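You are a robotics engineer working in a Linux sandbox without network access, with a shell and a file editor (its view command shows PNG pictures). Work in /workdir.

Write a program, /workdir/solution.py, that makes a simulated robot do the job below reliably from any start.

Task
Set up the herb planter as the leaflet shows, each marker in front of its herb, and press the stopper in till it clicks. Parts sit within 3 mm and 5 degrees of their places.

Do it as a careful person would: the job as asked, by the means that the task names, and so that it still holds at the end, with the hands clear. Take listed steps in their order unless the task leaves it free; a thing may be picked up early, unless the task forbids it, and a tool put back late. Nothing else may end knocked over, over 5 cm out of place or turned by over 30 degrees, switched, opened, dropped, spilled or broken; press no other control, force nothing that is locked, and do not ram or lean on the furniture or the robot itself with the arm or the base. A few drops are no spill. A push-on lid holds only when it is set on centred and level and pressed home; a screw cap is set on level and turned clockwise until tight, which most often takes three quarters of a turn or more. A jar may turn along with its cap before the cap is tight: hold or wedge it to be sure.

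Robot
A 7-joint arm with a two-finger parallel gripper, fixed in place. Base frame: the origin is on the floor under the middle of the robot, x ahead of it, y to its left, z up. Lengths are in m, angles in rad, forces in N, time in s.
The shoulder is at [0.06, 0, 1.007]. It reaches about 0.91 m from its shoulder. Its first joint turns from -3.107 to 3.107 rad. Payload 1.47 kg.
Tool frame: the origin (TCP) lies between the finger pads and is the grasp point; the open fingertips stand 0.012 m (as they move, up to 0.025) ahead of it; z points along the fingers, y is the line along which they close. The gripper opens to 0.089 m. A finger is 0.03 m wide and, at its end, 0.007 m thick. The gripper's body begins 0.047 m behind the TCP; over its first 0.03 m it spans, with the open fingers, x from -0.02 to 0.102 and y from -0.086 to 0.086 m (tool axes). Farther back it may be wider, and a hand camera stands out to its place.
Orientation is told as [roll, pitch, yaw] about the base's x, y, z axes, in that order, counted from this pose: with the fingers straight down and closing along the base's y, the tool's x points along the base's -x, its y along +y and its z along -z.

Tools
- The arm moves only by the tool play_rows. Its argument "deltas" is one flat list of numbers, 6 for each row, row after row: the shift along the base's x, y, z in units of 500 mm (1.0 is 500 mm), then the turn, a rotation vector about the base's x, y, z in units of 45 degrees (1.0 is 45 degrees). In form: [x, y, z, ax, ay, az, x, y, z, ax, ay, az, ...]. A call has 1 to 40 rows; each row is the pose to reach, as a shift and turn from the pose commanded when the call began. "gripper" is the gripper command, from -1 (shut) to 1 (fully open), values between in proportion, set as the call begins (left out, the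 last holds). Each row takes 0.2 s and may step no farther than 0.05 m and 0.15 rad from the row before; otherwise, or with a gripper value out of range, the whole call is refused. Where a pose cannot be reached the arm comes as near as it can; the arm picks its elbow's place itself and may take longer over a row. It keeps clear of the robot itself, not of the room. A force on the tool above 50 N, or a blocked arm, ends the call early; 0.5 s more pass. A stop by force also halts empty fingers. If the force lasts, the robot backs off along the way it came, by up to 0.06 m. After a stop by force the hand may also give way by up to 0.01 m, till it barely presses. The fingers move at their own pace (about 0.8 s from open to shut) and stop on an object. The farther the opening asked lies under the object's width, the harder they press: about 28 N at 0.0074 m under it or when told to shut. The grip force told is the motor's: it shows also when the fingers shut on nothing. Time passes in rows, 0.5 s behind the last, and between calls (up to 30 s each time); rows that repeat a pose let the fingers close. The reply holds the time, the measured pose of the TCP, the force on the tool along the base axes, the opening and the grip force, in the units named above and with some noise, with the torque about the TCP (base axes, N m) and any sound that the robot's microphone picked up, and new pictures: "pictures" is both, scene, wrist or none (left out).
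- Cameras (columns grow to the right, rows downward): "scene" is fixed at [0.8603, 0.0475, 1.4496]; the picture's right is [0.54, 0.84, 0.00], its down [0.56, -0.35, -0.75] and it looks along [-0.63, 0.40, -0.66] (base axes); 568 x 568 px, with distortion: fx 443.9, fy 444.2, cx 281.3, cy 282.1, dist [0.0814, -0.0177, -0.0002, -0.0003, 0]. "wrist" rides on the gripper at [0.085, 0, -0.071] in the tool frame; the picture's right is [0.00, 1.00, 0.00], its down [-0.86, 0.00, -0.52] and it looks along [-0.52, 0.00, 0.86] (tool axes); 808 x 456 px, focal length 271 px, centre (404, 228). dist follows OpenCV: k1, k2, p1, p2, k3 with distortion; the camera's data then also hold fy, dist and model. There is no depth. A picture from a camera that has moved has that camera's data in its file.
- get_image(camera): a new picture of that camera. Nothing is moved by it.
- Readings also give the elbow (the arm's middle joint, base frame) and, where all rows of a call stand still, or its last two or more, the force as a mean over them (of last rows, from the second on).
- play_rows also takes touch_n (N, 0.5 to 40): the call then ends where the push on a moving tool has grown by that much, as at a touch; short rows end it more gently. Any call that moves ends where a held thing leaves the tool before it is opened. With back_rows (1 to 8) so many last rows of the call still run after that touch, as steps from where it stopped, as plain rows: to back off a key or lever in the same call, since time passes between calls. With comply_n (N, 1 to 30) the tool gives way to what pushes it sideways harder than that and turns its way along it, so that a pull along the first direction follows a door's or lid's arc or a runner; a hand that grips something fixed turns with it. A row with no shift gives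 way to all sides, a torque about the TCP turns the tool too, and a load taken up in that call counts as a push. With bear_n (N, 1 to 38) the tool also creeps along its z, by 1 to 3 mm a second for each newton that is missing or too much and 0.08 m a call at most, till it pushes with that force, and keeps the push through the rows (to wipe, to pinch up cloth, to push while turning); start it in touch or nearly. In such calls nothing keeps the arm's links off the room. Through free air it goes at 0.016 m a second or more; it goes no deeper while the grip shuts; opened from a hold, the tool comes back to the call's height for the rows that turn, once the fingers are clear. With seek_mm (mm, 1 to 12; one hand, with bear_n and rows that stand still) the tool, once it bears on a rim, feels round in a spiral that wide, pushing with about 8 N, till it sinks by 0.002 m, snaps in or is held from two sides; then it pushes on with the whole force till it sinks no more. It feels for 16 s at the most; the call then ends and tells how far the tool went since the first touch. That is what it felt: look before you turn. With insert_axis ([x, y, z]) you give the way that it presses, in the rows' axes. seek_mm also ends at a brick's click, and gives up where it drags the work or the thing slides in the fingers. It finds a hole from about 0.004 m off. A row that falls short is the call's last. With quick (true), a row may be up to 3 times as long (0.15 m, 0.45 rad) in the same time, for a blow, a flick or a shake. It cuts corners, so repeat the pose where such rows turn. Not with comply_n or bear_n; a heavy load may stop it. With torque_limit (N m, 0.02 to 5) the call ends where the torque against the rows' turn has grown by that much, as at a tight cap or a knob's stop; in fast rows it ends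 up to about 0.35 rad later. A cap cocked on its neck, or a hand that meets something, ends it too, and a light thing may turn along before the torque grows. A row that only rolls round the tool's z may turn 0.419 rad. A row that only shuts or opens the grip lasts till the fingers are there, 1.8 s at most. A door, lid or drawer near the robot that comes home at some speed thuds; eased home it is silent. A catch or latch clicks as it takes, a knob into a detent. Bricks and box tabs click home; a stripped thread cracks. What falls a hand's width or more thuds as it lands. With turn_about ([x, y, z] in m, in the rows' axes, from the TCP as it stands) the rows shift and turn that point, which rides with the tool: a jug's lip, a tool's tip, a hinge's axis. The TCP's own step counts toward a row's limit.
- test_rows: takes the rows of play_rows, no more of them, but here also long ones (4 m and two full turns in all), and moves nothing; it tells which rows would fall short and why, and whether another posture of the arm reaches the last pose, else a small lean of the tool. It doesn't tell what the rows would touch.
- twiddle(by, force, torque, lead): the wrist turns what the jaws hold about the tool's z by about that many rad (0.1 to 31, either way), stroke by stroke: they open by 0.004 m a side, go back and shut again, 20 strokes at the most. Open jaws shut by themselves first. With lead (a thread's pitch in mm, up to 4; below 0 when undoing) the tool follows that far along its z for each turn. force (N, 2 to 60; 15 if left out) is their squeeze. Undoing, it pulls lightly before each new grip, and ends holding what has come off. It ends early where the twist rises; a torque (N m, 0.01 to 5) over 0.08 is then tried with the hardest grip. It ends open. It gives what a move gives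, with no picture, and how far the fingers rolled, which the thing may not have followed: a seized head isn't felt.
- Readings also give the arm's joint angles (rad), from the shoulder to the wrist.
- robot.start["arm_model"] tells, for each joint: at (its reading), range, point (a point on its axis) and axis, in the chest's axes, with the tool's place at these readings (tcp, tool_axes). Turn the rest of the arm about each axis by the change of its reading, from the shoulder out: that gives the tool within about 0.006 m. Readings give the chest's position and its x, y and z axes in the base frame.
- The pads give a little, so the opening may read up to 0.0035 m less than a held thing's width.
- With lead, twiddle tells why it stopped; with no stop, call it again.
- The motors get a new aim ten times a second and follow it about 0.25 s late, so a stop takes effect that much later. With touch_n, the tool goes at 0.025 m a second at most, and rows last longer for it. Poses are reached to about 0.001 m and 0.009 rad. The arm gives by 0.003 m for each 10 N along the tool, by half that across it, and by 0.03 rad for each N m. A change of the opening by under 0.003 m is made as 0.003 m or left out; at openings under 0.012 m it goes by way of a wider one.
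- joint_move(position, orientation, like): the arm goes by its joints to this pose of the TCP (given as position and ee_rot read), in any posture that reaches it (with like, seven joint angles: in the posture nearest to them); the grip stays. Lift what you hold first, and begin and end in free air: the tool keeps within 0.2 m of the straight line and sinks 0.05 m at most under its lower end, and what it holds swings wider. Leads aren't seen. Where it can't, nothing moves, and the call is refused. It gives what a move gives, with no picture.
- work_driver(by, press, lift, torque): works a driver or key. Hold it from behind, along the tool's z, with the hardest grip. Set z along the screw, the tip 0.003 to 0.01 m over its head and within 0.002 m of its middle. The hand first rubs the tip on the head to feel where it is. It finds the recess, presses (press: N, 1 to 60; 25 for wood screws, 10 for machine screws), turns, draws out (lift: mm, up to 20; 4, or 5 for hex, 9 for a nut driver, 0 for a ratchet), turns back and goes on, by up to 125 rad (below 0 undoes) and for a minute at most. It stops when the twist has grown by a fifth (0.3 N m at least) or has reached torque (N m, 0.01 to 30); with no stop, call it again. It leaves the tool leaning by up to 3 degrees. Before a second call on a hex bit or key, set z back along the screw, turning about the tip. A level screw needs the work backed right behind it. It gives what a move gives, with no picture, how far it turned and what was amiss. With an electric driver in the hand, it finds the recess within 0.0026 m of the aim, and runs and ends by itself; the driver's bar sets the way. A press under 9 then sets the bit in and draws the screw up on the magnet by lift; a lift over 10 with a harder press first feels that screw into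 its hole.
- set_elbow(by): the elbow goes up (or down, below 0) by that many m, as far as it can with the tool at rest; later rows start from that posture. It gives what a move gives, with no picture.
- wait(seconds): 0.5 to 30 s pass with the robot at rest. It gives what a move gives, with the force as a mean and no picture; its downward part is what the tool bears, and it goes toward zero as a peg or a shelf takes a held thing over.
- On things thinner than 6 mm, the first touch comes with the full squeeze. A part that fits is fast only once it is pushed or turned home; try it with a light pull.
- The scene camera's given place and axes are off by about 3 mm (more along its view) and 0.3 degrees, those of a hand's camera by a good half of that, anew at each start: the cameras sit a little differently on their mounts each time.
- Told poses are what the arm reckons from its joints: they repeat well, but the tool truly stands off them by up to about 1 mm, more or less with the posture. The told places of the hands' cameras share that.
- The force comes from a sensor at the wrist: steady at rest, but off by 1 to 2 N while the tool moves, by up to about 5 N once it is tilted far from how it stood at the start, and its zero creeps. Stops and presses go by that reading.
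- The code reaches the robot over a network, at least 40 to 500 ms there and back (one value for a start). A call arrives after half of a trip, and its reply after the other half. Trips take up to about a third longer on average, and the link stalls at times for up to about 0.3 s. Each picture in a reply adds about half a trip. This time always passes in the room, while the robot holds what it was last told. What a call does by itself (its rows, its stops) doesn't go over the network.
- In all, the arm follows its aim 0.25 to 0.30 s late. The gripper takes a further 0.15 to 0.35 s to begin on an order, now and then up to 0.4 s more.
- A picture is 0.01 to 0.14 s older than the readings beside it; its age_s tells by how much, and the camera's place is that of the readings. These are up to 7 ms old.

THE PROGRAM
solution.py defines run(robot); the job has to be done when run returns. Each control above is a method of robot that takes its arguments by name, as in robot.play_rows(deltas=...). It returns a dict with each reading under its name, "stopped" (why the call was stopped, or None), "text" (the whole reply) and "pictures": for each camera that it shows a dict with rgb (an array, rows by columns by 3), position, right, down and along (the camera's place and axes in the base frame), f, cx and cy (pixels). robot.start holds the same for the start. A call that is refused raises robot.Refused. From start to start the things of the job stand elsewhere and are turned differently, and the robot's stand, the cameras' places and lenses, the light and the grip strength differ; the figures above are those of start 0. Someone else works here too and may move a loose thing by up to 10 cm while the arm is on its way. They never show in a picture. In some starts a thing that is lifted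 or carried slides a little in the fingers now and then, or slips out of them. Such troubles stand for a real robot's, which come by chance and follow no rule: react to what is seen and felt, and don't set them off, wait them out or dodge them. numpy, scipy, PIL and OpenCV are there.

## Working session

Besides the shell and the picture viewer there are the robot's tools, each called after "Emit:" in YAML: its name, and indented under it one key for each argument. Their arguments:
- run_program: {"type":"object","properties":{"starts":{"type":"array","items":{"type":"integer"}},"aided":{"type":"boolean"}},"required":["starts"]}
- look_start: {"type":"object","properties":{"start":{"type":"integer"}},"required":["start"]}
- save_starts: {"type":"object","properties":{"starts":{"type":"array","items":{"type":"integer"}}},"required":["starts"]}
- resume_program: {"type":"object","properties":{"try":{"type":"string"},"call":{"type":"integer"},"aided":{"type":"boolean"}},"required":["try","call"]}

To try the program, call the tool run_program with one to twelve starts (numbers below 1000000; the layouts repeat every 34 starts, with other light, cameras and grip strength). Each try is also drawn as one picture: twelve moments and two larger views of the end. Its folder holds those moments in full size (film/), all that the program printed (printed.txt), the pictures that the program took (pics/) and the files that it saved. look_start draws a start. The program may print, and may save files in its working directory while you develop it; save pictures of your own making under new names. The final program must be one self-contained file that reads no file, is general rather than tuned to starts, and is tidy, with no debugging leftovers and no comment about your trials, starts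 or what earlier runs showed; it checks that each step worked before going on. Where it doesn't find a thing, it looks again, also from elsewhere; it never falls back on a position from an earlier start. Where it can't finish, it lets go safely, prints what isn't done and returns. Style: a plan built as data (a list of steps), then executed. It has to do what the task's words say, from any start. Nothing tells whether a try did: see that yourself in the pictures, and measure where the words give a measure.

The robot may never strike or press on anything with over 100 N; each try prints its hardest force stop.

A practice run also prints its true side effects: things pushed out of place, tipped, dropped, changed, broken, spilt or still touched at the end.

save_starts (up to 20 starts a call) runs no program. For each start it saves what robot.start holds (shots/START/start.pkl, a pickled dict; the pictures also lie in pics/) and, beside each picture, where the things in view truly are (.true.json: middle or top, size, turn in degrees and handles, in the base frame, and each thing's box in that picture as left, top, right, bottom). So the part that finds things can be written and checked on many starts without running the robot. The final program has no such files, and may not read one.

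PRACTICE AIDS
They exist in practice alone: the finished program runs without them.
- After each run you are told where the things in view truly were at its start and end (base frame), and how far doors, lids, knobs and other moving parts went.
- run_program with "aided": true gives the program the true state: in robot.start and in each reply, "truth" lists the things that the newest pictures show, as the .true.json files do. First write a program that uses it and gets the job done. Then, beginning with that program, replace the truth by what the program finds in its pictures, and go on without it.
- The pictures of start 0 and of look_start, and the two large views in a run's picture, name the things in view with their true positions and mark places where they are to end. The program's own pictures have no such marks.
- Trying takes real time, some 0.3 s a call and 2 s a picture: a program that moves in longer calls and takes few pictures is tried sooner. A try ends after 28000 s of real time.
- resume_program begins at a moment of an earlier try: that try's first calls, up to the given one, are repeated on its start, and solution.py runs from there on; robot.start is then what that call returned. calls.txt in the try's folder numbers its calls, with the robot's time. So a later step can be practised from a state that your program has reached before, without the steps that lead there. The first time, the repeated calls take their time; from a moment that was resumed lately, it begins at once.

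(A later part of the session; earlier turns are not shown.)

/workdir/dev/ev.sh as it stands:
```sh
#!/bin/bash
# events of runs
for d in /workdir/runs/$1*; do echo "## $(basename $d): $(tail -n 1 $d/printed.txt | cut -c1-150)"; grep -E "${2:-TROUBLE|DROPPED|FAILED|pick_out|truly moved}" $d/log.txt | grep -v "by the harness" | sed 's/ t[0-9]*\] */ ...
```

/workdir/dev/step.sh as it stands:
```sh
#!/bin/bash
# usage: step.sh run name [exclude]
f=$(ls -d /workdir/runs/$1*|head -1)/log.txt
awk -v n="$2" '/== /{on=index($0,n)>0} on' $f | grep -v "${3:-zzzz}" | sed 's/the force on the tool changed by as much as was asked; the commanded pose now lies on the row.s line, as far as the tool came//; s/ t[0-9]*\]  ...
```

Emit:
run_program:
  starts: [109,145,146,115,116,117]

```text
start 109: the program ran to its end; ended at 845 s after 341 calls; force stops 0; side effects: none; picture: runs/028_start109/film.png
truly, at the start (base frame, m): green herb planter middle [0.386, 0.406, 0.772], turned -43.0 degrees; water level float middle [0.495, 0.207, 0.784], turned -23.0 degrees; planter deck middle [0.285, 0.301, 0.757], turned -42.0 degrees; planting cup middle [0.104, 0.438, 0.766], turned -74.0 degrees; rosemary seedling middle [0.148, 0.552, 0.791], turned -52.0 degrees; rosemary marker middle [0.568, 0.199, 0.762], turned 52.0 degrees; planting cup middle [0.31, 0.613, 0.766], turned 48.0 degrees; purple basil seedling middle [0.107, 0.624, 0.791], turned 129.0 degrees; basil marker middle [0.486, 0.095, 0.762], turned 52.0 degrees; planting cup middle [0.491, 0.495, 0.766], turned 87.0 degrees; golden thyme seedling middle [0.231, 0.665, 0.791], turned 152.0 degrees; thyme marker middle [0.527, 0.147, 0.762], turned 52.0 degrees; filler neck middle [0.688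, 0.139, 0.752], turned 135.0 degrees; filler stopper middle [0.657, 0.361, 0.749], turned -7.0 degrees; stock carton middle [-0.085, 0.707, 0.751], turned 50.0 degrees; butter portion middle [0.011, 0.795, 0.751], turned 35.0 degrees
truly, at the end (base frame, m): green herb planter middle [0.386, 0.406, 0.772], turned -43.0 degrees; water level float middle [0.483, 0.356, 0.789], turned 24.0 degrees; planter deck middle [0.385, 0.406, 0.815], turned -43.0 degrees; planting cup middle [0.324, 0.481, 0.797], turned -131.0 degrees; rosemary seedling middle [0.324, 0.48, 0.826], turned 99.0 degrees; rosemary marker middle [0.289, 0.441, 0.815], turned -44.0 degrees; planting cup middle [0.426, 0.385, 0.797], turned 19.0 degrees; purple basil seedling middle [0.375, 0.433, 0.826], turned 114.0 degrees; basil marker middle [0.34, 0.395, 0.815], turned 137.0 degrees; planting cup middle [0.376, 0.432, 0.797], turned -90.0 degrees; golden thyme seedling middle [0.427, 0.385, 0.826], turned -123.0 degrees; thyme marker middle [0.391, 0.347, 0.815], turned 137.0 degrees; filler neck middle [0.446, 0.316, 0.813], turned -163.0 degrees; filler stopper middle [0.446, 0.316, 0.83], turned 175.0 degrees; marker holder middle [0.527, 0.147, 0.749], turned -38.0 degrees
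truly, parts that move: brown mailer right inner wall turns from 90 (shut) to 0 (open) degrees: 0 at the start, 0 to 0 on the way, 0 at the end
The herb planter is set up.

start 145: the program ran to its end; ended at 782 s after 301 calls; force stops 0; side effects: none; picture: runs/028_start145/film.png
truly, at the start (base frame, m): green herb planter middle [0.435, 0.497, 0.772], turned -27.0 degrees; water level float middle [0.452, 0.305, 0.784], turned -39.0 degrees; planter deck middle [0.283, 0.385, 0.757], turned -38.0 degrees; planting cup middle [0.302, 0.676, 0.766], turned 15.0 degrees; rosemary seedling middle [0.134, 0.654, 0.791], turned -151.0 degrees; rosemary marker middle [0.616, 0.257, 0.762], turned 41.0 degrees; planting cup middle [0.02, 0.681, 0.766], turned 160.0 degrees; purple basil seedling middle [0.094, 0.596, 0.791], turned -161.0 degrees; basil marker middle [0.517, 0.169, 0.762], turned 41.0 degrees; planting cup middle [0.193, 0.756, 0.766], turned 43.0 degrees; golden thyme seedling middle [0.172, 0.574, 0.791], turned 126.0 degrees; thyme marker middle [0.567, 0.213, 0.762], turned 41.0 degrees; filler neck middle [0.625, 0.174, 0.752], turned -112.0 degrees; filler stopper middle [0.511, 0.3, 0.749], turned -46.0 degrees; stock carton middle [-0.085, 0.778, 0.751], turned 50.0 degrees
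truly, at the end (base frame, m): green herb planter middle [0.436, 0.497, 0.772], turned -27.0 degrees; water level float middle [0.544, 0.476, 0.789], turned 9.0 degrees; planter deck middle [0.436, 0.497, 0.815], turned -27.0 degrees; planting cup middle [0.42, 0.518, 0.797], turned -86.0 degrees; rosemary seedling middle [0.356, 0.55, 0.826], turned -88.0 degrees; planting cup middle [0.483, 0.487, 0.797], turned -79.0 degrees; purple basil seedling middle [0.419, 0.519, 0.826], turned -158.0 degrees; basil marker middle [0.396, 0.473, 0.815], turned -27.0 degrees; planting cup middle [0.356, 0.55, 0.797], turned 74.0 degrees; golden thyme seedling middle [0.483, 0.487, 0.826], turned -112.0 degrees; thyme marker middle [0.459, 0.441, 0.815], turned 152.0 degrees; filler neck middle [0.521, 0.427, 0.813], turned -64.0 degrees; filler stopper middle [0.521, 0.427, 0.83], turned 17.0 degrees; marker holder middle [0.566, 0.213, 0.749], turned -49.0 degrees
The herb planter is set up.

start 146: the program ran to its end; ended at 816 s after 298 calls; force stops 0; side effects: none; picture: runs/028_start146/film.png
truly, at the start (base frame, m): green herb planter middle [0.573, -0.058, 0.772], turned -80.0 degrees; water level float middle [0.385, -0.213, 0.784], turned -61.0 degrees; planter deck middle [0.385, -0.029, 0.757], turned -102.0 degrees; planting cup middle [0.423, 0.296, 0.766], turned 150.0 degrees; rosemary seedling middle [0.395, 0.22, 0.791], turned 167.0 degrees; rosemary marker middle [0.601, -0.374, 0.762], turned -1.0 degrees; planting cup middle [0.658, 0.158, 0.766], turned 73.0 degrees; purple basil seedling middle [0.591, 0.287, 0.791], turned 117.0 degrees; basil marker middle [0.469, -0.372, 0.762], turned -1.0 degrees; planting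 cup middle [0.512, 0.359, 0.766], turned 172.0 degrees; golden thyme seedling middle [0.489, 0.22, 0.791], turned 94.0 degrees; thyme marker middle [0.535, -0.373, 0.762], turned -1.0 degrees; filler neck middle [0.699, -0.167, 0.752], turned -178.0 degrees; filler stopper middle [0.683, -0.255, 0.749], turned -70.0 degrees
truly, at the end (base frame, m): green herb planter middle [0.573, -0.058, 0.772], turned -80.0 degrees; water level float middle [0.622, -0.157, 0.789], turned 9.0 degrees; planter deck middle [0.573, -0.059, 0.815], turned -79.0 degrees; planting cup middle [0.581, -0.031, 0.797], turned -4.0 degrees; rosemary seedling middle [0.568, 0.038, 0.826], turned -61.0 degrees; rosemary marker middle [0.516, 0.027, 0.815], turned 101.0 degrees; planting cup middle [0.592, -0.1, 0.797], turned 67.0 degrees; purple basil seedling middle [0.581, -0.031, 0.826], turned 159.0 degrees; basil marker middle [0.529, -0.041, 0.815], turned 101.0 degrees; planting cup middle [0.568, 0.037, 0.797], turned -105.0 degrees; golden thyme seedling middle [0.593, -0.101, 0.826], turned 75.0 degrees; thyme marker middle [0.542, -0.111, 0.815], turned 100.0 degrees; filler neck middle [0.57, -0.168, 0.813], turned 133.0 degrees; filler stopper middle [0.57, -0.168, 0.83], turned -15.0 degrees; leaflet middle [0.858, 0.003, 0.873], turned -84.0 degrees
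The herb planter is set up.

start 115: the program ran to its end; ended at 850 s after 316 calls; force stops 0; side effects: none; picture: runs/028_start115/film.png
truly, at the start (base frame, m): green herb planter middle [0.595, 0.113, 0.772], turned -97.0 degrees; water level float middle [0.447, -0.069, 0.784], turned -129.0 degrees; planter deck middle [0.425, 0.11, 0.757], turned -97.0 degrees; planting cup middle [0.412, 0.5, 0.766], turned 119.0 degrees; rosemary seedling middle [0.419, 0.338, 0.791], turned 140.0 degrees; rosemary marker middle [0.523, -0.166, 0.762], turned 0.0 degrees; planting cup middle [0.71, 0.483, 0.766], turned 105.0 degrees; purple basil seedling middle [0.603, 0.33, 0.791], turned -100.0 degrees; basil marker middle [0.391, -0.166, 0.762], turned 0.0 degrees; planting cup middle [0.5, 0.303, 0.766], turned 18.0 degrees; golden thyme seedling middle [0.515, 0.43, 0.791], turned -158.0 degrees; thyme marker middle [0.457, -0.166, 0.762], turned 0.0 degrees; filler neck middle [0.626, -0.3, 0.752], turned -5.0 degrees; filler stopper middle [0.53, -0.107, 0.749], turned 35.0 degrees
truly, at the end (base frame, m): green herb planter middle [0.595, 0.113, 0.772], turned -97.0 degrees; water level float middle [0.612, 0.004, 0.789], turned -104.0 degrees; planter deck middle [0.596, 0.113, 0.815], turned -97.0 degrees; planting cup middle [0.602, 0.068, 0.797], turned 66.0 degrees; rosemary seedling middle [0.62, 0.206, 0.826], turned -79.0 degrees; rosemary marker middle [0.569, 0.213, 0.815], turned -100.0 degrees; planting cup middle [0.62, 0.207, 0.797], turned 22.0 degrees; purple basil seedling middle [0.61, 0.137, 0.826], turned 57.0 degrees; basil marker middle [0.56, 0.143, 0.815], turned 83.0 degrees; planting cup middle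 [0.61, 0.137, 0.797], turned 178.0 degrees; golden thyme seedling middle [0.603, 0.068, 0.826], turned -28.0 degrees; thyme marker middle [0.551, 0.074, 0.815], turned 83.0 degrees; filler neck middle [0.559, 0.01, 0.813], turned 33.0 degrees; filler stopper middle [0.559, 0.01, 0.83], turned 42.0 degrees; marker holder middle [0.457, -0.166, 0.749], turned -90.0 degrees; leaflet middle [0.881, 0.017, 0.873], turned -103.0 degrees
The herb planter is set up.

start 116: the program ran to its end; ended at 1348 s after 457 calls; force stops 0; side effects: none; picture: runs/028_start116/film.png
truly, at the start (base frame, m): green herb planter middle [0.437, 0.36, 0.772], turned -47.0 degrees; water level float middle [0.428, 0.088, 0.784], turned -17.0 degrees; planter deck middle [0.308, 0.256, 0.757], turned -47.0 degrees; planting cup middle [0.064, 0.588, 0.766], turned -90.0 degrees; rosemary seedling middle [0.201, 0.428, 0.791], turned -136.0 degrees; rosemary marker middle [0.627, 0.169, 0.762], turned 35.0 degrees; planting cup middle [0.142, 0.369, 0.766], turned 126.0 degrees; purple basil seedling middle [0.44, 0.548, 0.791], turned 118.0 degrees; basil marker middle [0.52, 0.092, 0.762], turned 35.0 degrees; planting cup middle [0.173, 0.664, 0.766], turned 132.0 degrees; golden thyme seedling middle [0.331, 0.519, 0.791], turned 0.0 degrees; thyme marker middle [0.574, 0.13, 0.762], turned 35.0 degrees; filler neck middle [0.638, 0.002, 0.752], turned 122.0 degrees; filler stopper middle [0.499, 0.163, 0.749], turned -28.0 degrees; stock carton middle [-0.049, 0.672, 0.751], turned 50.0 degrees; butter portion middle [0.046, 0.76, 0.751], turned 35.0 degrees
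truly, at the end (base frame, m): green herb planter middle [0.437, 0.36, 0.772], turned -47.0 degrees; water level float middle [0.532, 0.303, 0.789], turned 41.0 degrees; planter deck middle [0.438, 0.361, 0.815], turned -47.0 degrees; planting cup middle [0.381, 0.439, 0.797], turned -152.0 degrees; rosemary seedling middle [0.381, 0.439, 0.826], turned 163.0 degrees; rosemary marker middle [0.344, 0.403, 0.815], turned 134.0 degrees; planting cup middle [0.478, 0.337, 0.797], turned -131.0 degrees; purple basil seedling middle [0.429, 0.388, 0.826], turned -19.0 degrees; basil marker middle [0.392, 0.352, 0.815], turned 134.0 degrees; planting cup middle [0.429, 0.388, 0.797], turned 116.0 degrees; golden thyme seedling middle [0.477, 0.338, 0.826], turned 0.0 degrees; thyme marker middle [0.44, 0.301, 0.815], turned -48.0 degrees; filler neck middle [0.494, 0.268, 0.813], turned -180.0 degrees; filler stopper middle [0.494, 0.268, 0.83], turned 31.0 degrees; marker holder middle [0.573, 0.131, 0.749], turned -55.0 degrees
truly, parts that move: brown mailer right inner wall turns from 90 (shut) to 0 (open) degrees: 0 at the start, 0 to 0 on the way, 0 at the end; brown mailer right front ear turns from 90 (shut) to 0 (open) degrees: -0 at the start, -0 to -0 on the way, -0 at the end; brown mailer right wall top turns from 90 (shut) to 0 (open) degrees: 0 at the start, 0 to 0 on the way, 0 at the end
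The herb planter is set up.

start 117: the program ran to its end; ended at 760 s after 299 calls; force stops 0; side effects: none; picture: runs/028_start117/film.png
truly, at the start (base frame, m): green herb planter middle [0.352, 0.445, 0.772], turned -46.0 degrees; water level float middle [0.43, 0.285, 0.784], turned -67.0 degrees; planter deck middle [0.259, 0.319, 0.757], turned -46.0 degrees; planting cup middle [0.128, 0.495, 0.766], turned -133.0 degrees; rosemary seedling middle [0.082, 0.432, 0.791], turned 13.0 degrees; rosemary marker middle [0.596, 0.221, 0.762], turned 20.0 degrees; planting cup middle [0.208, 0.627, 0.766], turned -51.0 degrees; purple basil seedling middle [0.376, 0.616, 0.791], turned -114.0 degrees; basil marker middle [0.472, 0.176, 0.762], turned 20.0 degrees; planting cup middle [0.043, 0.529, 0.766], turned -80.0 degrees; golden thyme seedling middle [0.004, 0.618, 0.791], turned 145.0 degrees; thyme marker middle [0.534, 0.199, 0.762], turned 20.0 degrees; filler neck middle [0.684, 0.207, 0.752], turned -82.0 degrees; filler stopper middle [0.513, 0.425, 0.749], turned -81.0 degrees; marker holder middle [0.534, 0.199, 0.749], turned -70.0 degrees
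truly, at the end (base frame, m): green herb planter middle [0.352, 0.445, 0.772], turned -46.0 degrees; water level float middle [0.447, 0.39, 0.789], turned -52.0 degrees; planter deck middle [0.352, 0.445, 0.815], turned -46.0 degrees; planting cup middle [0.392, 0.422, 0.797], turned 134.0 degrees; rosemary seedling middle [0.294, 0.523, 0.826], turned -49.0 degrees; rosemary marker middle [0.257, 0.486, 0.815], turned 134.0 degrees; planting cup middle [0.294, 0.523, 0.797], turned -112.0 degrees; purple basil seedling middle [0.343, 0.472, 0.826], turned -54.0 degrees; basil marker middle [0.307, 0.436, 0.815], turned 135.0 degrees; planting cup middle [0.343, 0.471, 0.797], turned 97.0 degrees; golden thyme seedling middle [0.392, 0.422, 0.826], turned 70.0 degrees; thyme marker middle [0.355, 0.385, 0.815], turned 135.0 degrees; filler neck middle [0.41, 0.354, 0.813], turned -82.0 degrees; filler stopper middle [0.41, 0.354, 0.83], turned -127.0 degrees; marker holder middle [0.534, 0.198, 0.749], turned -70.0 degrees; leaflet middle [0.664, 0.593, 0.873], turned -41.0 degrees
The herb planter is set up.
```

```bash
cd /workdir && dev/ev.sh 028 && cat runs/028_start145/printed.txt
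```

```text
## 028_start109: The herb planter is set up.
[c184 p62] TROUBLE the arm fell short of its aim ['line_up', 'move', 'follow']
[c186 p62] TROUBLE a move was stopped:  4: the held thing left the tool ['travel', 'follow', 'check']
[c197 p66] TROUBLE the thyme seedling is not in its seat ['run', 'persist', 'complete']
[c210 p72] pick_out ('thyme seedling', True, '[514.7 434.1 746.9] h-53.2 l27.3') 18.6s
## 028_start115: The herb planter is set up.
## 028_start116: The herb planter is set up.
[c6 p1] TROUBLE a move was stopped:  7: the arm was blocked (arm near the robot's body) ['travel', 'follow', 'check']
[c280 p90] pick_out ('thyme marker', False, None) 203.5s
[c316 p105] pick_out ('thyme marker', True, '[-20.5 677.7 756.7] h52.3 l85.2') 211.0s
[c349 p118] pick_out ('thyme marker', False, None) 196.7s
[c369 p127] pick_out ('thyme marker', True, '[572.4 131.4 743.4] h-144.6 l0.0') 38.9s
## 028_start117: The herb planter is set up.
## 028_start145: The herb planter is set up.
## 028_start146: The herb planter is set up.
The herb planter is set up.
```

```bash
cd /workdir && W=220 dev/step.sh 028_start116 "thyme marker" "      fit" | head -90; head -30 runs/028_start116/log.txt | cut -c1-220
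```

```text
[c241 p76] == thyme marker
[c241 p76] choose_grasp ('thyme marker', 'best_seat', 0.04, 0.06, '[-30.1 688.8 787.6] h-101.3 l6.0', [0.69, 1.7, 0.79, 0.33, 0.0, 0.1, -0.0], '[ 0. 1.3 43.6] r[ 124.2 -124.2 6.5]') 5.3s
[c242 p76] set_opening (0.06, 0.0602) 3.8s
[c243 p76] travel ('[-30.1 688.8 879.6] h-101.3 l6.0', ([1.5, 0.83, 0.35, 1.14, -0.33, 1.12, 0.49], 1.1681)) 3.0s
[c244 p77] search thyme marker 1 ['0.63 [-27. 687.2 744. ] h-135.0 l0.0', '0.55 [-52.3 658.2 744. ] h-135.0 l0.0'] 0.2s
[c244 p77] choose_grasp ('thyme marker', 'best_seat', 0.04, 0.06, '[-25.6 688.1 786.2] h-40.1 l0.0', [0.69, 1.69, 0.79, -0.75, 0.0, -0.0, 0.0], '[-0. -0. 42.2] r[-127.3 127.3 0. ]') 5.1s
[c245 p77] set_opening (0.06, 0.0602) 3.9s
[c246 p77] travel ('[-25.6 688.1 878.1] h-40.1 l0.0', ([1.46, 0.99, 0.52, 0.89, -0.44, 1.35, -0.58], 1.1299)) 2.1s
[c247 p78] search thyme marker 1 ['0.55 [-25.6 705. 744. ] h-32.6 l0.0', '0.52 [-72.5 648.7 744. ] h-32.6 l0.0'] 0.2s
[c248 p78] travel ('[ -6.6 636.5 960. ] h36.0 l0.0', ([1.2, 0.75, 0.8, 1.19, -0.52, 1.4, -1.84], 1.197)) 3.1s
[c251 p79] unwind (([1.61, -0.06, 0.07, 1.76, 0.0, 1.44, -2.0], 1.3029), '[ 11.4 457.5 1089.5] h30.6 l0.2') 1.4s
[c253 p79] travel ('[ 97.7 638.9 960. ] h-123.4 l0.0', ([1.6, 0.62, -0.14, 1.19, 0.08, 1.33, 0.48], 1.2141)) 6.9s
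[c255 p80] travel ('[ 39.4 558.1 960. ] h152.1 l0.0', ([1.92, 0.32, -0.36, 1.67, 0.12, 1.18, 2.02], 1.2689)) 2.8s
[c256 p81] search thyme marker 3 ['0.36 [-56.5 643.1 744. ] h48.8 l0.0', '0.34 [-26.5 691.8 744. ] h142.5 l0.0'] 0.6s
[c256 p81] search thyme marker 3 [] 0.0s
[c256 p81] search thyme marker 3 ['0.57 [-18.3 685. 743.5] h-129.1 l90.0', '0.53 [-80.7 667.8 743.5] h48.9 l90.0'] 1.1s
[c256 p81] search thyme marker 3 [] 0.0s
[c257 p81] travel ('[-77. 625.2 873.5] h-137.6 l0.0', ([1.86, 0.67, -0.1, 1.36, 0.07, 1.11, 1.0], 1.2029)) 4.1s
[c260 p82] travel ('[-141.3 607.5 873.5] h48.3 l0.0', ([1.53, 0.73, 0.52, 1.36, -0.36, 1.14, -1.9], 1.196)) 5.9s
[c263 p83] travel ('[ 86. 639.5 873.5] h-122.3 l0.0', ([1.58, 0.67, -0.08, 1.37, 0.06, 1.1, 0.48], 1.205)) 5.2s
[c264 p84] identify thyme marker 3 [-43.9 705.8 743.5] None 28s
[c265 p84] travel ('[-55.8 581.1 873.5] h-108.7 l0.0', ([1.78, 0.49, -0.01, 1.65, 0.01, 1.0, 0.52], 1.2399)) 12.4s
[c268 p85] travel ('[-55.8 516.1 873.5] h12.6 l0.0', ([1.48, 0.31, 0.33, 1.95, -0.13, 0.9, -1.48], 1.271)) 3.7s
[c271 p86] travel ('[ 9.2 516.1 873.5] h-174.4 l0.0', ([1.8, 0.27, -0.14, 1.99, 0.05, 0.89, 1.53], 1.276)) 5.3s
[c272 p87] identify thyme marker 3 [-55.8 646.1 743.5] None 36s
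[c273 p87] travel ('[-86.3 623.1 907. ] h-166.8 l0.0', ([1.84, 0.64, -0.06, 1.31, 0.04, 1.19, 1.55], 1.21)) 17.1s
[c276 p88] travel ('[-56.5 513.1 907. ] h12.8 l0.0', ([1.4, 0.26, 0.42, 1.92, -0.13, 0.99, -1.49], 1.278)) 4.0s
[c279 p89] travel ('[ 73.4 639.9 907. ] h178.8 l0.0', ([1.66, 0.65, -0.16, 1.31, 0.1, 1.19, 1.52], 1.2099)) 3.9s
[c280 p90] identify thyme marker 3 [-56.5 643.1 777. ] None 61s
[c280 p90] pick_out ('thyme marker', False, None) 203.5s
[c281 p90] travel ('[ 169.7 508.3 1060. ] h167.8 l0.0', ([1.57, 0.14, -0.24, 1.61, 0.03, 1.39, 1.55], 1.29)) 13.0s
[c283 p91] travel ('[ 366.9 419.8 1060. ] h143.8 l0.0', ([1.29, 0.16, -0.39, 1.6, 0.06, 1.4, 1.52], 1.2887)) 1.2s
[c285 p92] travel ('[ 511.1 258.6 1060. ] h119.8 l0.0', ([1.12, 0.18, -0.66, 1.6, 0.11, 1.41, 1.49], 1.2879)) 1.3s
[c288 p93] travel ('[ 336.9 440.2 1060. ] h-32.2 l0.0', ([1.13, 0.14, -0.13, 1.61, 0.02, 1.4, -1.58], 1.29)) 5.6s
[c290 p94] travel ('[ 492. 289.5 1060. ] h-56.2 l0.0', ([0.86, 0.15, -0.3, 1.6, 0.05, 1.4, -1.62], 1.289)) 1.4s
[c292 p95] travel ('[ 572.4 88.7 1060. ] h-80.2 l0.0', ([0.68, 0.17, -0.56, 1.6, 0.09, 1.4, -1.63], 1.288)) 1.3s
[c293 p96] search thyme marker 6 ['0.46 [-21.9 681.5 744. ] h45.0 l0.0', '0.44 [-61.2 643.1 744. ] h123.7 l0.0'] 1.8s
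[c293 p96] search thyme marker 6 [] 0.0s
[c293 p96] search thyme marker 6 ['0.52 [-66.6 673.2 743.5] h-33.3 l90.0', '0.48 [-92.4 630.8 743.5] h146.7 l90.0'] 3.1s
[c293 p96] search thyme marker 6 [] 0.0s
[c295 p96] travel ('[-11.3 636. 873.5] h6.4 l0.0', ([1.59, 0.67, 0.13, 1.36, -0.09, 1.12, -1.53], 1.204)) 6.4s
[c297 p97] travel ('[-149.7 515.6 873.5] h52.1 l0.0', ([1.66, 0.4, 0.33, 1.82, -0.16, 0.95, -1.98], 1.2578)) 2.4s
[c300 p98] travel ('[ 45.3 580.6 873.5] h-118.6 l0.0', ([1.79, 0.46, -0.23, 1.71, 0.12, 0.98, 0.44], 1.246)) 4.8s
[c301 p99] identify thyme marker 3 [-84.7 645.6 743.5] None 30s
[c302 p99] travel ('[-74.3 593.4 873.5] h-107.2 l0.0', ([1.92, 0.56, -0.16, 1.56, 0.1, 1.04, 0.46], 1.2279)) 17.6s
[c305 p100] travel ('[-74.3 528.4 873.5] h14.3 l0.0', ([1.64, 0.35, 0.2, 1.87, -0.09, 0.93, -1.51], 1.2641)) 3.8s
[c308 p101] travel ('[ 55.7 593.4 873.5] h150.4 l0.0', ([1.94, 0.55, -0.45, 1.63, 0.27, 1.03, 1.92], 1.2328)) 5.1s
[c309 p102] identify thyme marker 3 [-74.3 658.4 743.5] None 32s
[c310 p102] travel ('[-74.8 625.6 907. ] h-167.8 l0.0', ([1.95, 0.65, -0.24, 1.32, 0.15, 1.18, 1.49], 1.2102)) 19.5s
[c312 p103] travel ('[108.1 616.5 907. ] h145.5 l0.0', ([1.79, 0.59, -0.4, 1.44, 0.24, 1.16, 1.95], 1.2243)) 2.4s
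[c315 p104] travel ('[-86.9 616.5 907. ] h43.4 l0.0', ([1.51, 0.65, 0.42, 1.35, -0.27, 1.19, -1.94], 1.211)) 7.8s
[c316 p105] identify thyme marker 3 [-21.9 681.5 777. ] q0.76 n92 [-20.5 677.7 756.7] h52.3 l85.2 57s
[c316 p105] pick_out ('thyme marker', True, '[-20.5 677.7 756.7] h52.3 l85.2') 211.0s
[c316 p105] choose_grasp ('thyme marker', None) 2.4s
[c316 p105] bare_places [[87.0, 479.0, 740.0], [168.0, 343.0, 740.0], [223.0, 515.0, 740.0]] 0.2s
[c316 p105] choose_grasp ('thyme marker', None) 2.4s
[c316 p105] choose_grasp ('thyme marker', 'best_bed', 0.04, 0.06, '[-44.1 697.8 781.5] h-40.2 l4.8', [0.71, 1.72, 0.78, -0.72, -0.0, 0.08, -0.0], '[ 0. 22.2 33. ] r[ 69.3 -69.3 69.3]') 2.4s
[c317 p105] set_opening (0.06, 0.0602) 21.5s
[c318 p105] travel ('[-44.1 697.8 879.5] h-40.2 l4.8', ([1.61, 0.92, 0.18, 0.94, -0.09, 1.23, -0.7], 1.143)) 3.3s
[c319 p106] search thyme marker 1 ['0.62 [-56.3 667.6 756.7] h-39.7 l85.2', '0.55 [-88.4 629.7 756.7] h144.2 l85.2'] 0.3s
[c320 p106] travel ('[ -8.9 636.3 960. ] h36.2 l0.0', ([1.43, 0.65, 0.39, 1.19, -0.24, 1.35, -1.98], 1.2111)) 4.6s
[c323 p107] travel ('[109.5 612.7 960. ] h-124.6 l0.0', ([1.58, 0.51, -0.13, 1.37, 0.07, 1.26, 0.48], 1.2372)) 5.9s
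[c325 p108] travel ('[-20.5 547.7 960. ] h158.4 l0.0', ([1.89, 0.29, -0.2, 1.7, 0.06, 1.16, 2.05], 1.2741)) 3.0s
[c326 p109] search thyme marker 3 ['0.40 [-25.1 693.6 744. ] h146.2 l0.0', '0.38 [-71.1 638.3 744. ] h146.2 l0.0'] 0.6s
[c326 p109] search thyme marker 3 [] 0.0s
[c326 p109] search thyme marker 3 ['0.55 [-17.9 684.9 743.5] h-131.1 l90.0', '0.54 [-80.2 668.3 743.5] h50.9 l90.0'] 0.6s
[c326 p109] search thyme marker 3 [] 0.0s
[c327 p109] travel ('[-41.2 631.9 873.5] h-110.9 l0.0', ([1.71, 0.67, 0.03, 1.37, -0.03, 1.11, 0.54], 1.2051)) 3.6s
[c330 p110] travel ('[-124.8 612.7 873.5] h46.8 l0.0', ([1.5, 0.73, 0.52, 1.36, -0.36, 1.15, -1.9], 1.1951)) 4.5s
[c333 p111] travel ('[ 87.2 639.4 873.5] h-122.4 l0.0', ([1.56, 0.67, -0.04, 1.37, 0.04, 1.1, 0.5], 1.2051)) 5.1s
[c334 p112] identify thyme marker 3 [-42.7 706.6 743.5] None 17s
[c335 p112] travel ('[-54.6 582.5 873.5] h-108.9 l0.0', ([1.74, 0.5, 0.02, 1.64, -0.02, 1.0, 0.53], 1.2388)) 11.2s
[c338 p113] travel ('[-54.6 517.5 873.5] h12.5 l0.0', ([1.44, 0.32, 0.37, 1.94, -0.15, 0.9, -1.47], 1.27)) 5.5s
[c341 p114] travel ('[ 75.4 582.5 873.5] h148.5 l0.0', ([1.76, 0.48, -0.26, 1.7, 0.14, 0.99, 2.0], 1.2441)) 8.2s
[c342 p115] identify thyme marker 3 [-54.6 647.5 743.5] None 32s
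[c343 p115] travel ('[-98.3 620.1 907. ] h164.3 l0.0', ([1.93, 0.64, -0.16, 1.32, 0.1, 1.18, 2.04], 1.211)) 19.8s
[c345 p116] travel ('[ 59. 640. 907.] h-179.9 l0.0', ([1.66, 0.65, -0.13, 1.3, 0.08, 1.2, 1.52], 1.2089)) 1.9s
[c348 p117] travel ('[-136.1 573.3 907. ] h48.9 l0.0', ([1.42, 0.59, 0.63, 1.52, -0.36, 1.15, -1.88], 1.2268)) 6.3s
[c349 p118] identify thyme marker 3 [-71.1 638.3 777. ] None 62s
[c349 p118] pick_out ('thyme marker', False, None) 196.7s
[c351 p118] travel ('[ 169.7 508.3 1060. ] h167.8 l0.0', ([1.27, 0.14, 0.1, 1.61, -0.02, 1.39, 1.58], 1.2901)) 23.4s
[c353 p119] travel ('[ 366.9 419.8 1060. ] h143.8 l0.0', ([1.01, 0.14, -0.08, 1.6, 0.01, 1.4, 1.56], 1.2898)) 1.8s
[c355 p120] travel ('[ 511.1 258.6 1060. ] h119.8 l0.0', ([0.85, 0.16, -0.37, 1.6, 0.06, 1.4, 1.52], 1.289)) 1.6s
[c358 p121] travel ('[ 336.9 440.2 1060. ] h-32.2 l0.0', ([0.84, 0.14, 0.18, 1.6, -0.02, 1.4, -1.56], 1.2902)) 6.6s
[c360 p122] travel ('[ 492. 289.5 1060. ] h-56.2 l0.0', ([0.59, 0.15, -0.0, 1.59, -0.0, 1.4, -1.57], 1.289)) 1.5s
[c362 p123] travel ('[ 572.4 88.7 1060. ] h-80.2 l0.0', ([0.34, 0.15, -0.19, 1.6, 0.03, 1.4, -1.59], 1.289)) 1.7s
[c363 p124] search thyme marker 6 ['0.71 [572. 133. 744.] h33.8 l0.0', '0.45 [-64.5 641.1 744. ] h138.8 l0.0'] 1.6s
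[c363 p124] search thyme marker 6 [] 0.0s
[c363 p124] search thyme marker 6 ['0.52 [-65.2 673.1 743.5] h-35.2 l90.0', '0.51 [593.8 104.6 743.5] h-144.8 l90.0'] 3.1s
[c363 p124] search thyme marker 6 [] 0.0s
[c0 p1 t0]       search planter 2 ['0.65 [438. 364. 740.] h133.2 l0.0'] 1.3s
[c5 p1 t9]    unwind (([1.79, 0.14, 0.2, 1.62, -0.03, 1.4, 0.98], 1.2901), '[-144.   475.7 1058.5] h-121.6 l0.2') 7.6s
[c6 p1 t12]    stop: stopped in row 7: the arm was blocked (arm near the robot's body) [] F [0.1, 0.0, -0.1] w 0.089 [-195.2  453.  1060.4] h-149.2 l0.2
[c6 p1 t12] TROUBLE a move was stopped: stopped in row 7: the arm was blocked (arm near the robot's body) ['travel', 'follow', 'check']
[c7 p1 t13]       search planter 2 ['0.65 [438. 364. 740.] h133.2 l0.0'] 0.7s
[c7 p1 t13]    unwind (([1.48, 0.18, 0.67, 1.6, -0.12, 1.41, 1.63], 1.2878), '[-195.1  453.1 1060.4] h-149.2 l0.2') 1.2s
[c8 p1 t18]    travel ('[-404.9  233.  1060. ] h-116.6 l0.0', ([1.58, 0.82, 1.71, 1.54, -0.82, 1.7, 2.12], 1.2121)) 2.6s
[c10 p2 t20]    unwind (([1.51, 0.86, 1.82, 1.6, -0.84, 1.74, 2.16], 1.2081), '[-386.2  223.9 1069.6] h-116.7 l0.2') 2.5s
[c11 p2 t23]    travel ('[-269.9  401.9 1060. ] h-140.6 l0.0', ([1.18, 0.92, 1.79, 1.54, -0.91, 1.77, 2.16], 1.1941)) 5.3s
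[c15 p3 t28]    unwind (([1.43, 0.66, 1.36, 1.64, -0.66, 1.7, 2.02], 1.2319), '[-281.3  335.8  972. ] h-133.0 l18.1') 2.5s
[c16 p3 t30]    travel ('[ -77.9  501.4 1060. ] h-164.6 l0.0', ([0.7, 0.56, 1.51, 1.57, -0.55, 1.54, 1.96], 1.2531)) 5.7s
[c19 p4 t35]    unwind (([1.8, -0.06, 0.04, 1.76, -0.0, 1.45, 1.57], 1.303), '[ -62.3  443.6 1089.6] h-164.7 l0.2') 1.7s
[c21 p4 t44]    travel ('[-297.2  377.9 1060. ] h43.4 l0.0', ([1.22, 0.46, 1.4, 1.58, -0.45, 1.49, -1.25], 1.266)) 8.8s
[c23 p5 t46]    unwind (([1.07, 0.42, 1.54, 1.64, -0.43, 1.5, -1.25], 1.2729), '[-283.3  363.  1070.1] h43.2 l0.2') 0.7s
[c24 p5 t48]    travel ('[-112.6  490.5 1060. ] h19.4 l0.0', ([0.79, 0.46, 1.41, 1.58, -0.45, 1.49, -1.25], 1.2661)) 3.2s
[c27 p6 t53]    unwind (([1.84, -0.06, 0.07, 1.75, 0.0, 1.45, -1.57], 1.3032), '[ -93.8  434.3 1090. ] h19.4 l0.2') 1.5s
[c28 p6 t55]    travel ('[ 101.9  518.3 1060. ] h-4.6 l0.0', ([1.57, 0.14, -0.09, 1.61, 0.01, 1.39, -1.58], 1.29)) 4.1s
[c29 p7 t56]       search planter 6 ['0.75 [438. 361. 740.] h133.2 l0.0'] 6.0s
[c29 p7 t56]       search leaflet 6 ['0.65 [549.9 568.1 740. ] h-30.0 l0.0'] 12.8s
[c29 p7 t56]       fit leaflet 6 q0.89 n74 [565.9 567.2 740. ] h-29.2 l0.0 d [14.4  7.2  0. ] r[0.  0.  0.8] 
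[c29 p7 t56]       search float 6 ['0.63 [423.4  89.9 740. ] h-0.0 l0.0'] 7.6s
[c29 p7 t56]       search deck 6 ['0.79 [304.2 256.8 740. ] h-46.8 l0.0'] 8.2s
[c29 p7 t56]       search rosemary cup 6 ['0.74 [ 61.5 587.5 740. ] h-0.0 l0.0'] 0.6s
[c29 p7 t56]       search rosemary cup 6 ['0.63 [169.5 662.5 740. ] h-0.0 l0.0'] 0.7s
[c29 p7 t56]       search rosemary cup 6 ['0.52 [138. 373. 740.] h-0.0 l0.0'] 0.7s
[c29 p7 t56]       search rosemary seedling 6 ['0.77 [203.6 426.6 740. ] h-0.0 l0.0'] 0.2s
[c29 p7 t56]       search basil seedling 6 ['0.59 [449.2 548.5 740. ] h-0.0 l0.0'] 0.3s
[c29 p7 t56]       search thyme seedling 6 ['0.53 [331.1 518.5 740. ] h-0.0 l0.0'] 0.2s
[c29 p7 t56]       search rosemary marker 6 ['0.27 [611.4 169.7 744. ] h22.5 l0.0'] 1.1s
[c29 p7 t56]       search basil marker 6 ['0.45 [510.2  95.7 744. ] h33.8 l0.0'] 1.3s
```

```bash
cd /workdir && W=220 dev/step.sh 028_start109 "thyme seedling" | head -90
```

```text
[c172 p59] == thyme seedling
[c172 p59] choose_grasp ('thyme seedling', 'best_seat', 0.036, 0.056, '[232.5 667.2 808. ] h-75.0 l6.0', [0.69, 1.32, 0.81, -0.51, -0.0, 0.1, 0.0], '[ 1.3 0. 68. ] r[ -0. -174. -0.]') 7.7s
[c173 p59] set_opening (0.055999999999999994, 0.0564) 4.9s
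[c174 p59] travel ('[232.5 667.2 880.4] h-75.0 l6.0', ([1.12, 0.81, 0.3, 1.16, -0.2, 1.11, -0.44], 1.1728)) 2.4s
[c175 p60] fit thyme seedling 1 q0.38 n28 [232.3 669.8 740. ] h-75.0 d [-1.2 0.5 0. ] r[ 0. 0. -0.] 
[c175 p60] fit thyme seedling 1 q1.00 n29 [229.5 666.1 740. ] h-74.5 d [ 1.7 -3.2 0. ] r[0. 0. 0.5] 
[c177 p60] lower ('72.1', 4, '[229.6 664.9 807.8] h-74.8 l5.9', [0.2, 0.2, 0.2]) 2.2s
[c178 p60] set_opening (0, 0.0359) 1.8s
[c179 p61] fit thyme seedling 1 q0.96 n35 [229.4 666.1 740. ] h-74.5 d [-0. -0.1 -0. ] r[ 0. -0. -0.] 
[c182 p61] travel ('[426.4 386.7 925.2] h106.7 l5.9', ([1.22, 0.3, -0.42, 1.8, 0.03, 1.11, 2.08], 1.2719)) 14.1s
[c183 p62] fit thyme seedling 1 q0.57 n26 [428.6 385. 858.3] h106.9 l0.7 d [0. 0. 0.] r[0. 0. 0.] 
[c183 p62] fit thyme seedling 1 q0.61 n26 [428.6 385. 856.7] h106.9 l0.7 d [ 0. 0. -1.5] r[0. 0. 0.] 
[c183 p62] fit thyme seedling 1 q0.60 n26 [428.6 385. 855.6] h106.9 l0.7 d [0. 0. 0.4] r[ 0. -0. 0.] 
[c183 p62] fit thyme seedling 1 q0.54 n28 [428.6 385. 853.7] h106.9 l0.7 d [ 0. -0. 1.4] r[ 0. -0. 0.] 
[c183 p62] fit thyme seedling 1 q0.43 n30 [428.6 385. 848.2] h106.9 l0.7 d [ 0. 0. -0.1] r[ 0. -0. 0.] 
[c183 p62] fit thyme seedling 1 q0.51 n30 [428.6 385. 846.6] h106.9 l0.7 d [-0. 0. 2.4] r[ 0. -0. 0.] 
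[c183 p62] fit thyme seedling 1 q0.41 n34 [428.6 385. 837. ] h106.9 l0.7 d [ 0. 0.1 -2.3] r[0. 0. 0.] 
[c183 p62] fit thyme seedling 1 q0.57 n35 [428.6 385. 833.8] h106.9 l0.7 d [0. 0. 0.5] r[ 0. -0. 0.] 
[c183 p62] fit thyme seedling 1 q0.49 n26 [428.8 384.2 857.3] h106.9 l1.4 d [-0.8 0.1 -1. ] r[0. 1. 0.] 
[c183 p62] fit thyme seedling 1 q0.63 n28 [428.5 385.6 854. ] h106.9 l0.8 d [ 0.6 -0. -1.3] r[-0. -0.8 -0. ] 
[c183 p62] fit thyme seedling 1 q0.60 n28 [428.4 385.8 853.3] h106.9 l0.7 d [ 0.8 -0. 1. ] r[-0. -0.6 -0. ] 
[c183 p62] fit thyme seedling 1 q0.61 n28 [427.9 387.6 848.6] h106.9 l2.5 d [ 2.7 -0.1 0.4] r[-0. -2.7 -0. ] 
[c183 p62] fit thyme seedling 1 q0.56 n30 [428.1 386.8 843.6] h106.9 l1.4 d [ 1.8 -0. -0.6] r[-0. -1.5 -0. ] 
[c183 p62] fit thyme seedling 1 q0.49 n32 [429.2 382.8 841.4] h106.9 l2.4 d [-2.2 0.1 2.2] r[0.1 2.1 0. ] 
[c183 p62] fit thyme seedling 1 q0.48 n34 [428.4 385.8 833. ] h106.9 l0.7 d [ 0.9 0. -0.2] r[-0. -0.6 -0. ] 
[c183 p62] fit deck 1 q0.97 n126 [384.1 407.2 797.7] h-43.2 d [-0.9 -1.3 -0.3] r[ 0. -0. -0.1] 
[c183 p62] fit deck 1 q0.97 n126 [384.1 407.2 797.7] h-43.2 d [-0.9 -1.3 -0.3] r[ 0. -0. -0.1] 
[c184 p62] TROUBLE the arm fell short of its aim ['line_up', 'move', 'follow']
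[c185 p62] == thyme seedling
[c186 p62] stop: stopped in row 4: the held thing left the tool [] F [0.2, 0.2, 0.2] w 0.0 [423.3 386.6 902.5] h106.6 l5.9
[c186 p62] TROUBLE a move was stopped: stopped in row 4: the held thing left the tool ['travel', 'follow', 'check']
[c188 p62] set_opening (0.0449, 0.0443) 1.3s
[c189 p62] == thyme seedling
[c190 p63] fit deck 1 q1.00 n126 [384.7 407.4 797.9] h-43.2 d [ 0.3 0.5 -0.1] r[ 0. -0. 0.] 
[c190 p63] fit deck 1 q1.00 n126 [384.7 407.4 797.9] h-43.2 d [ 0.3 0.5 -0.1] r[ 0. -0. 0.] 
[c190 p63] fit thyme seedling 1 q0.00 n0 [425.7 385.3 774.9] h106.8 d [0. 0. 0.] r[-0. 0. 0.] 
[c190 p63] inspect ('thyme seedling', False, 1, '[ 0. 0. -0.] r[0. 0. 0.]') 0.0s
[c191 p63] travel ('[425.7 515.5 910. ] h174.6 l0.0', ([1.03, 0.61, -0.11, 1.36, 0.07, 1.18, 1.01], 1.2172)) 2.7s
[c192 p64] fit deck 1 q0.97 n116 [384.5 407.1 797.7] h-43.2 d [ 0.1 -0.3 -0.3] r[ 0. 0. -0.] 
[c192 p64] fit deck 1 q0.97 n116 [384.5 407.1 797.7] h-43.2 d [ 0.1 -0.3 -0.3] r[ 0. 0. -0.] 
[c192 p64] fit thyme seedling 2 q0.55 n14 [424.8 385.6 774.7] h106.8 l0.2 d [0.8 0.5 0.1] r[-0.1 0.2 0. ] 
[c192 p64] inspect ('thyme seedling', False, 2, '[ 0. 0. -0.] r[0. 0. 0.]') 0.1s
[c193 p64] travel ('[295.6 320.2 910. ] h-66.3 l0.0', ([0.9, -0.17, 0.04, 2.4, 0.0, 0.91, -1.05], 1.305)) 3.5s
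[c194 p65] fit deck 1 q0.87 n119 [384.3 407.4 798.1] h-43.2 d [-0.4 0. 0.1] r[0. 0. 0.] 
[c194 p65] fit deck 1 q0.87 n119 [384.3 407.4 798.1] h-43.2 d [-0.4 0. 0.1] r[0. 0. 0.] 
[c194 p65] fit thyme seedling 3 q0.71 n29 [424.5 385.3 774.1] h106.9 l0.2 d [ 0.2 0.7 -1. ] r[-0.1 0.1 0. ] 
[c194 p65] inspect ('thyme seedling', False, 3, '[ 0. 0. -0.] r[0. 0. 0.]') 0.1s
[c196 p65] travel ('[555.3 320.5 910. ] h152.9 l0.0', ([0.8, 0.46, -0.28, 1.6, 0.14, 1.09, 0.95], 1.246)) 4.2s
[c197 p66] fit deck 1 q0.96 n74 [384.6 407.1 797.7] h-43.3 d [ 0.4 -0.1 -0.3] r[ 0. -0. -0.1] 
[c197 p66] fit deck 1 q0.96 n74 [384.6 407. 797.7] h-43.3 d [ 0.4 -0.1 -0.3] r[ 0. -0. -0.1] 
[c197 p66] fit thyme seedling 4 q0.65 n46 [424.6 385.2 774.1] h106.7 l0.2 d [ 0.6 0.9 -0.6] r[-0.2 0.1 -0. ] 
[c197 p66] inspect ('thyme seedling', False, 4, '[ 0. 0. -0.] r[0. 0. 0.]') 0.1s
[c197 p66] TROUBLE the thyme seedling is not in its seat ['run', 'persist', 'complete']
[c198 p66] == thyme seedling
[c199 p66] travel ('[425.6 319.9 960. ] h161.2 l0.0', ([0.93, 0.05, -0.22, 2.0, 0.01, 1.08, 1.05], 1.297)) 1.5s
[c201 p67] travel ('[360.6 384.9 960. ] h-68.0 l0.0', ([0.86, 0.07, 0.05, 1.98, -0.01, 1.09, -1.04], 1.2959)) 3.3s
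[c203 p68] travel ('[555.6 384.9 960. ] h-142.2 l0.0', ([0.8, 0.57, -0.21, 1.28, 0.12, 1.3, -0.06], 1.226)) 2.1s
[c204 p69] search thyme seedling 3 ['0.30 [491.2 418.7 740. ] h-0.0 l0.0', '0.00 [487.4 171.2 740. ] h-0.0 l0.0'] 0.1s
[c204 p69] search thyme seedling 3 ['0.15 [532.7 425.8 811. ] h-0.0 l0.0'] 0.0s
[c204 p69] search thyme seedling 3 ['0.34 [523.2 438.2 759. ] h-59.1 l90.0', '0.21 [512.4 405.6 759. ] h-92.8 l90.0'] 0.9s
[c204 p69] search thyme seedling 3 ['0.13 [554.1 454.7 830. ] h-47.8 l90.0'] 0.4s
[c205 p69] travel ('[501.8 360.3 889. ] h-140.8 l0.0', ([0.85, 0.41, -0.19, 1.73, 0.09, 1.01, -0.06], 1.2549)) 2.1s
[c207 p70] travel ('[419.3 529.6 889. ] h-124.2 l0.0', ([1.04, 0.65, -0.09, 1.35, 0.06, 1.14, -0.03], 1.2078)) 2.1s
[c209 p71] travel ('[566.8 295.3 889. ] h-179.8 l0.0', ([0.83, 0.48, -0.36, 1.66, 0.2, 1.04, 0.4], 1.244)) 2.2s
[c210 p72] identify thyme seedling 3 [501.8 425.3 759. ] q0.88 n148 [514.7 434.1 746.9] h-53.2 l27.3 4s
[c210 p72] pick_out ('thyme seedling', True, '[514.7 434.1 746.9] h-53.2 l27.3') 18.6s
[c210 p72] choose_grasp ('thyme seedling', 'best_seat', 0.036, 0.056, '[507.4 423.4 813.2] h-141.5 l4.4', [0.62, 0.76, 0.81, 0.09, -0.06, -0.05, 0.0], '[-19.3 0. 64.7] r[ 0. 150. 0.]') 15.9s
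[c211 p72] set_opening (0.055999999999999994, 0.0556) 10.0s
[c212 p72] travel ('[507.4 423.4 882.9] h-141.5 l4.4', ([0.85, 0.61, -0.15, 1.42, 0.16, 1.16, -0.01], 1.2161)) 2.1s
[c213 p73] fit thyme seedling 1 q0.94 n50 [514.6 434.2 746.9] h-141.6 l27.3 d [ 0. -0.1 -0. ] r[ 0. 0. -0.1] 
[c213 p73] fit thyme seedling 1 q0.92 n50 [514.6 434.2 746.9] h-141.5 l27.3 d [ 0. -0.1 0. ] r[ 0. 0. -0.1] 
[c215 p73] lower ('69.9', 4, '[507.2 423.6 812.6] h-141.5 l4.3', [0.1, 0.1, 0.0]) 2.9s
[c216 p73] set_opening (0, 0.0359) 2.7s
[c217 p74] fit thyme seedling 1 q0.81 n42 [514.8 433.9 746.9] h-141.9 l27.3 d [-0. 0.4 0. ] r[ 0.2 0. -0.3] 
[c219 p74] travel ('[435.6 368.9 921.5] h122.3 l30.1', ([0.89, 0.24, -0.34, 1.94, 0.69, 1.09, 1.2], 1.279)) 9.2s
[c220 p75] fit thyme seedling 1 q0.71 n42 [425.2 384.4 857.5] h122.1 l0.3 d [-0. 0. -0.] r[-0. 0. 0.] 
[c220 p75] fit thyme seedling 1 q0.71 n42 [425.2 384.4 857.5] h122.1 l0.3 d [-0. 0. -0.] r[-0. 0. 0.] 
[c220 p75] fit thyme seedling 1 q0.68 n39 [425.2 384.4 855.9] h122.1 l0.3 d [0. 0. 1.4] r[ 0. -0. 0.] 
[c220 p75] fit thyme seedling 1 q0.76 n40 [425.2 384.4 850. ] h122.1 l0.3 d [-0. -0. -1.5] r[0. 0. 0.] 
[c220 p75] fit thyme seedling 1 q0.63 n42 [425.2 384.4 846.9] h122.1 l0.3 d [ 0. -0. -0.6] r[-0. -0. -0.] 
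[c220 p75] fit thyme seedling 1 q0.64 n44 [425.2 384.4 843.8] h122.1 l0.3 d [0. 0. 0.3] r[ 0. -0. 0.] 
[c220 p75] fit thyme seedling 1 q0.61 n48 [425.2 384.4 838.3] h122.1 l0.3 d [-0. 0. -0.2] r[0. 0. 0.] 
[c220 p75] fit thyme seedling 1 q0.63 n52 [425.2 384.4 832.5] h122.1 l0.3 d [ 0. -0. -0.] r[-0. -0. -0.] 
[c220 p75] fit deck 1 q1.00 n100 [384.8 407. 797.9] h-43.3 l0.1 d [ 0.2 0.2 -0.1] r[ 0. -0.1 0. ] 
[c220 p75] fit deck 1 q1.00 n100 [384.8 407.1 797.9] h-43.3 l0.1 d [ 0.2 0.2 -0.1] r[ 0. -0.1 0. ] 
[c222 p76] fit thyme seedling 1 q0.76 n42 [426. 384.5 826.8] h121.6 l0.2 d [-0. 0. -0.] r[0. 0. 0.] 
[c222 p76] fit thyme seedling 1 q0.79 n42 [426. 384.5 826.8] h121.6 l0.2 d [-0. 0. -0.1] r[0. 0. 0.] 
[c222 p76] fit thyme seedling 1 q0.76 n42 [426. 384.5 826.8] h121.6 l0.2 d [-0. 0. 2.9] r[0. 0. 0.] 
[c222 p76] fit thyme seedling 1 q0.83 n25 [426. 384.5 821.4] h121.6 l0.2 d [-0. 0. 0.6] r[0. 0. 0.] 
[c222 p76] fit thyme seedling 1 q0.83 n25 [426. 384.5 816.5] h121.6 l0.2 d [-0. 0. -0.3] r[ 0. -0. 0.] 
```

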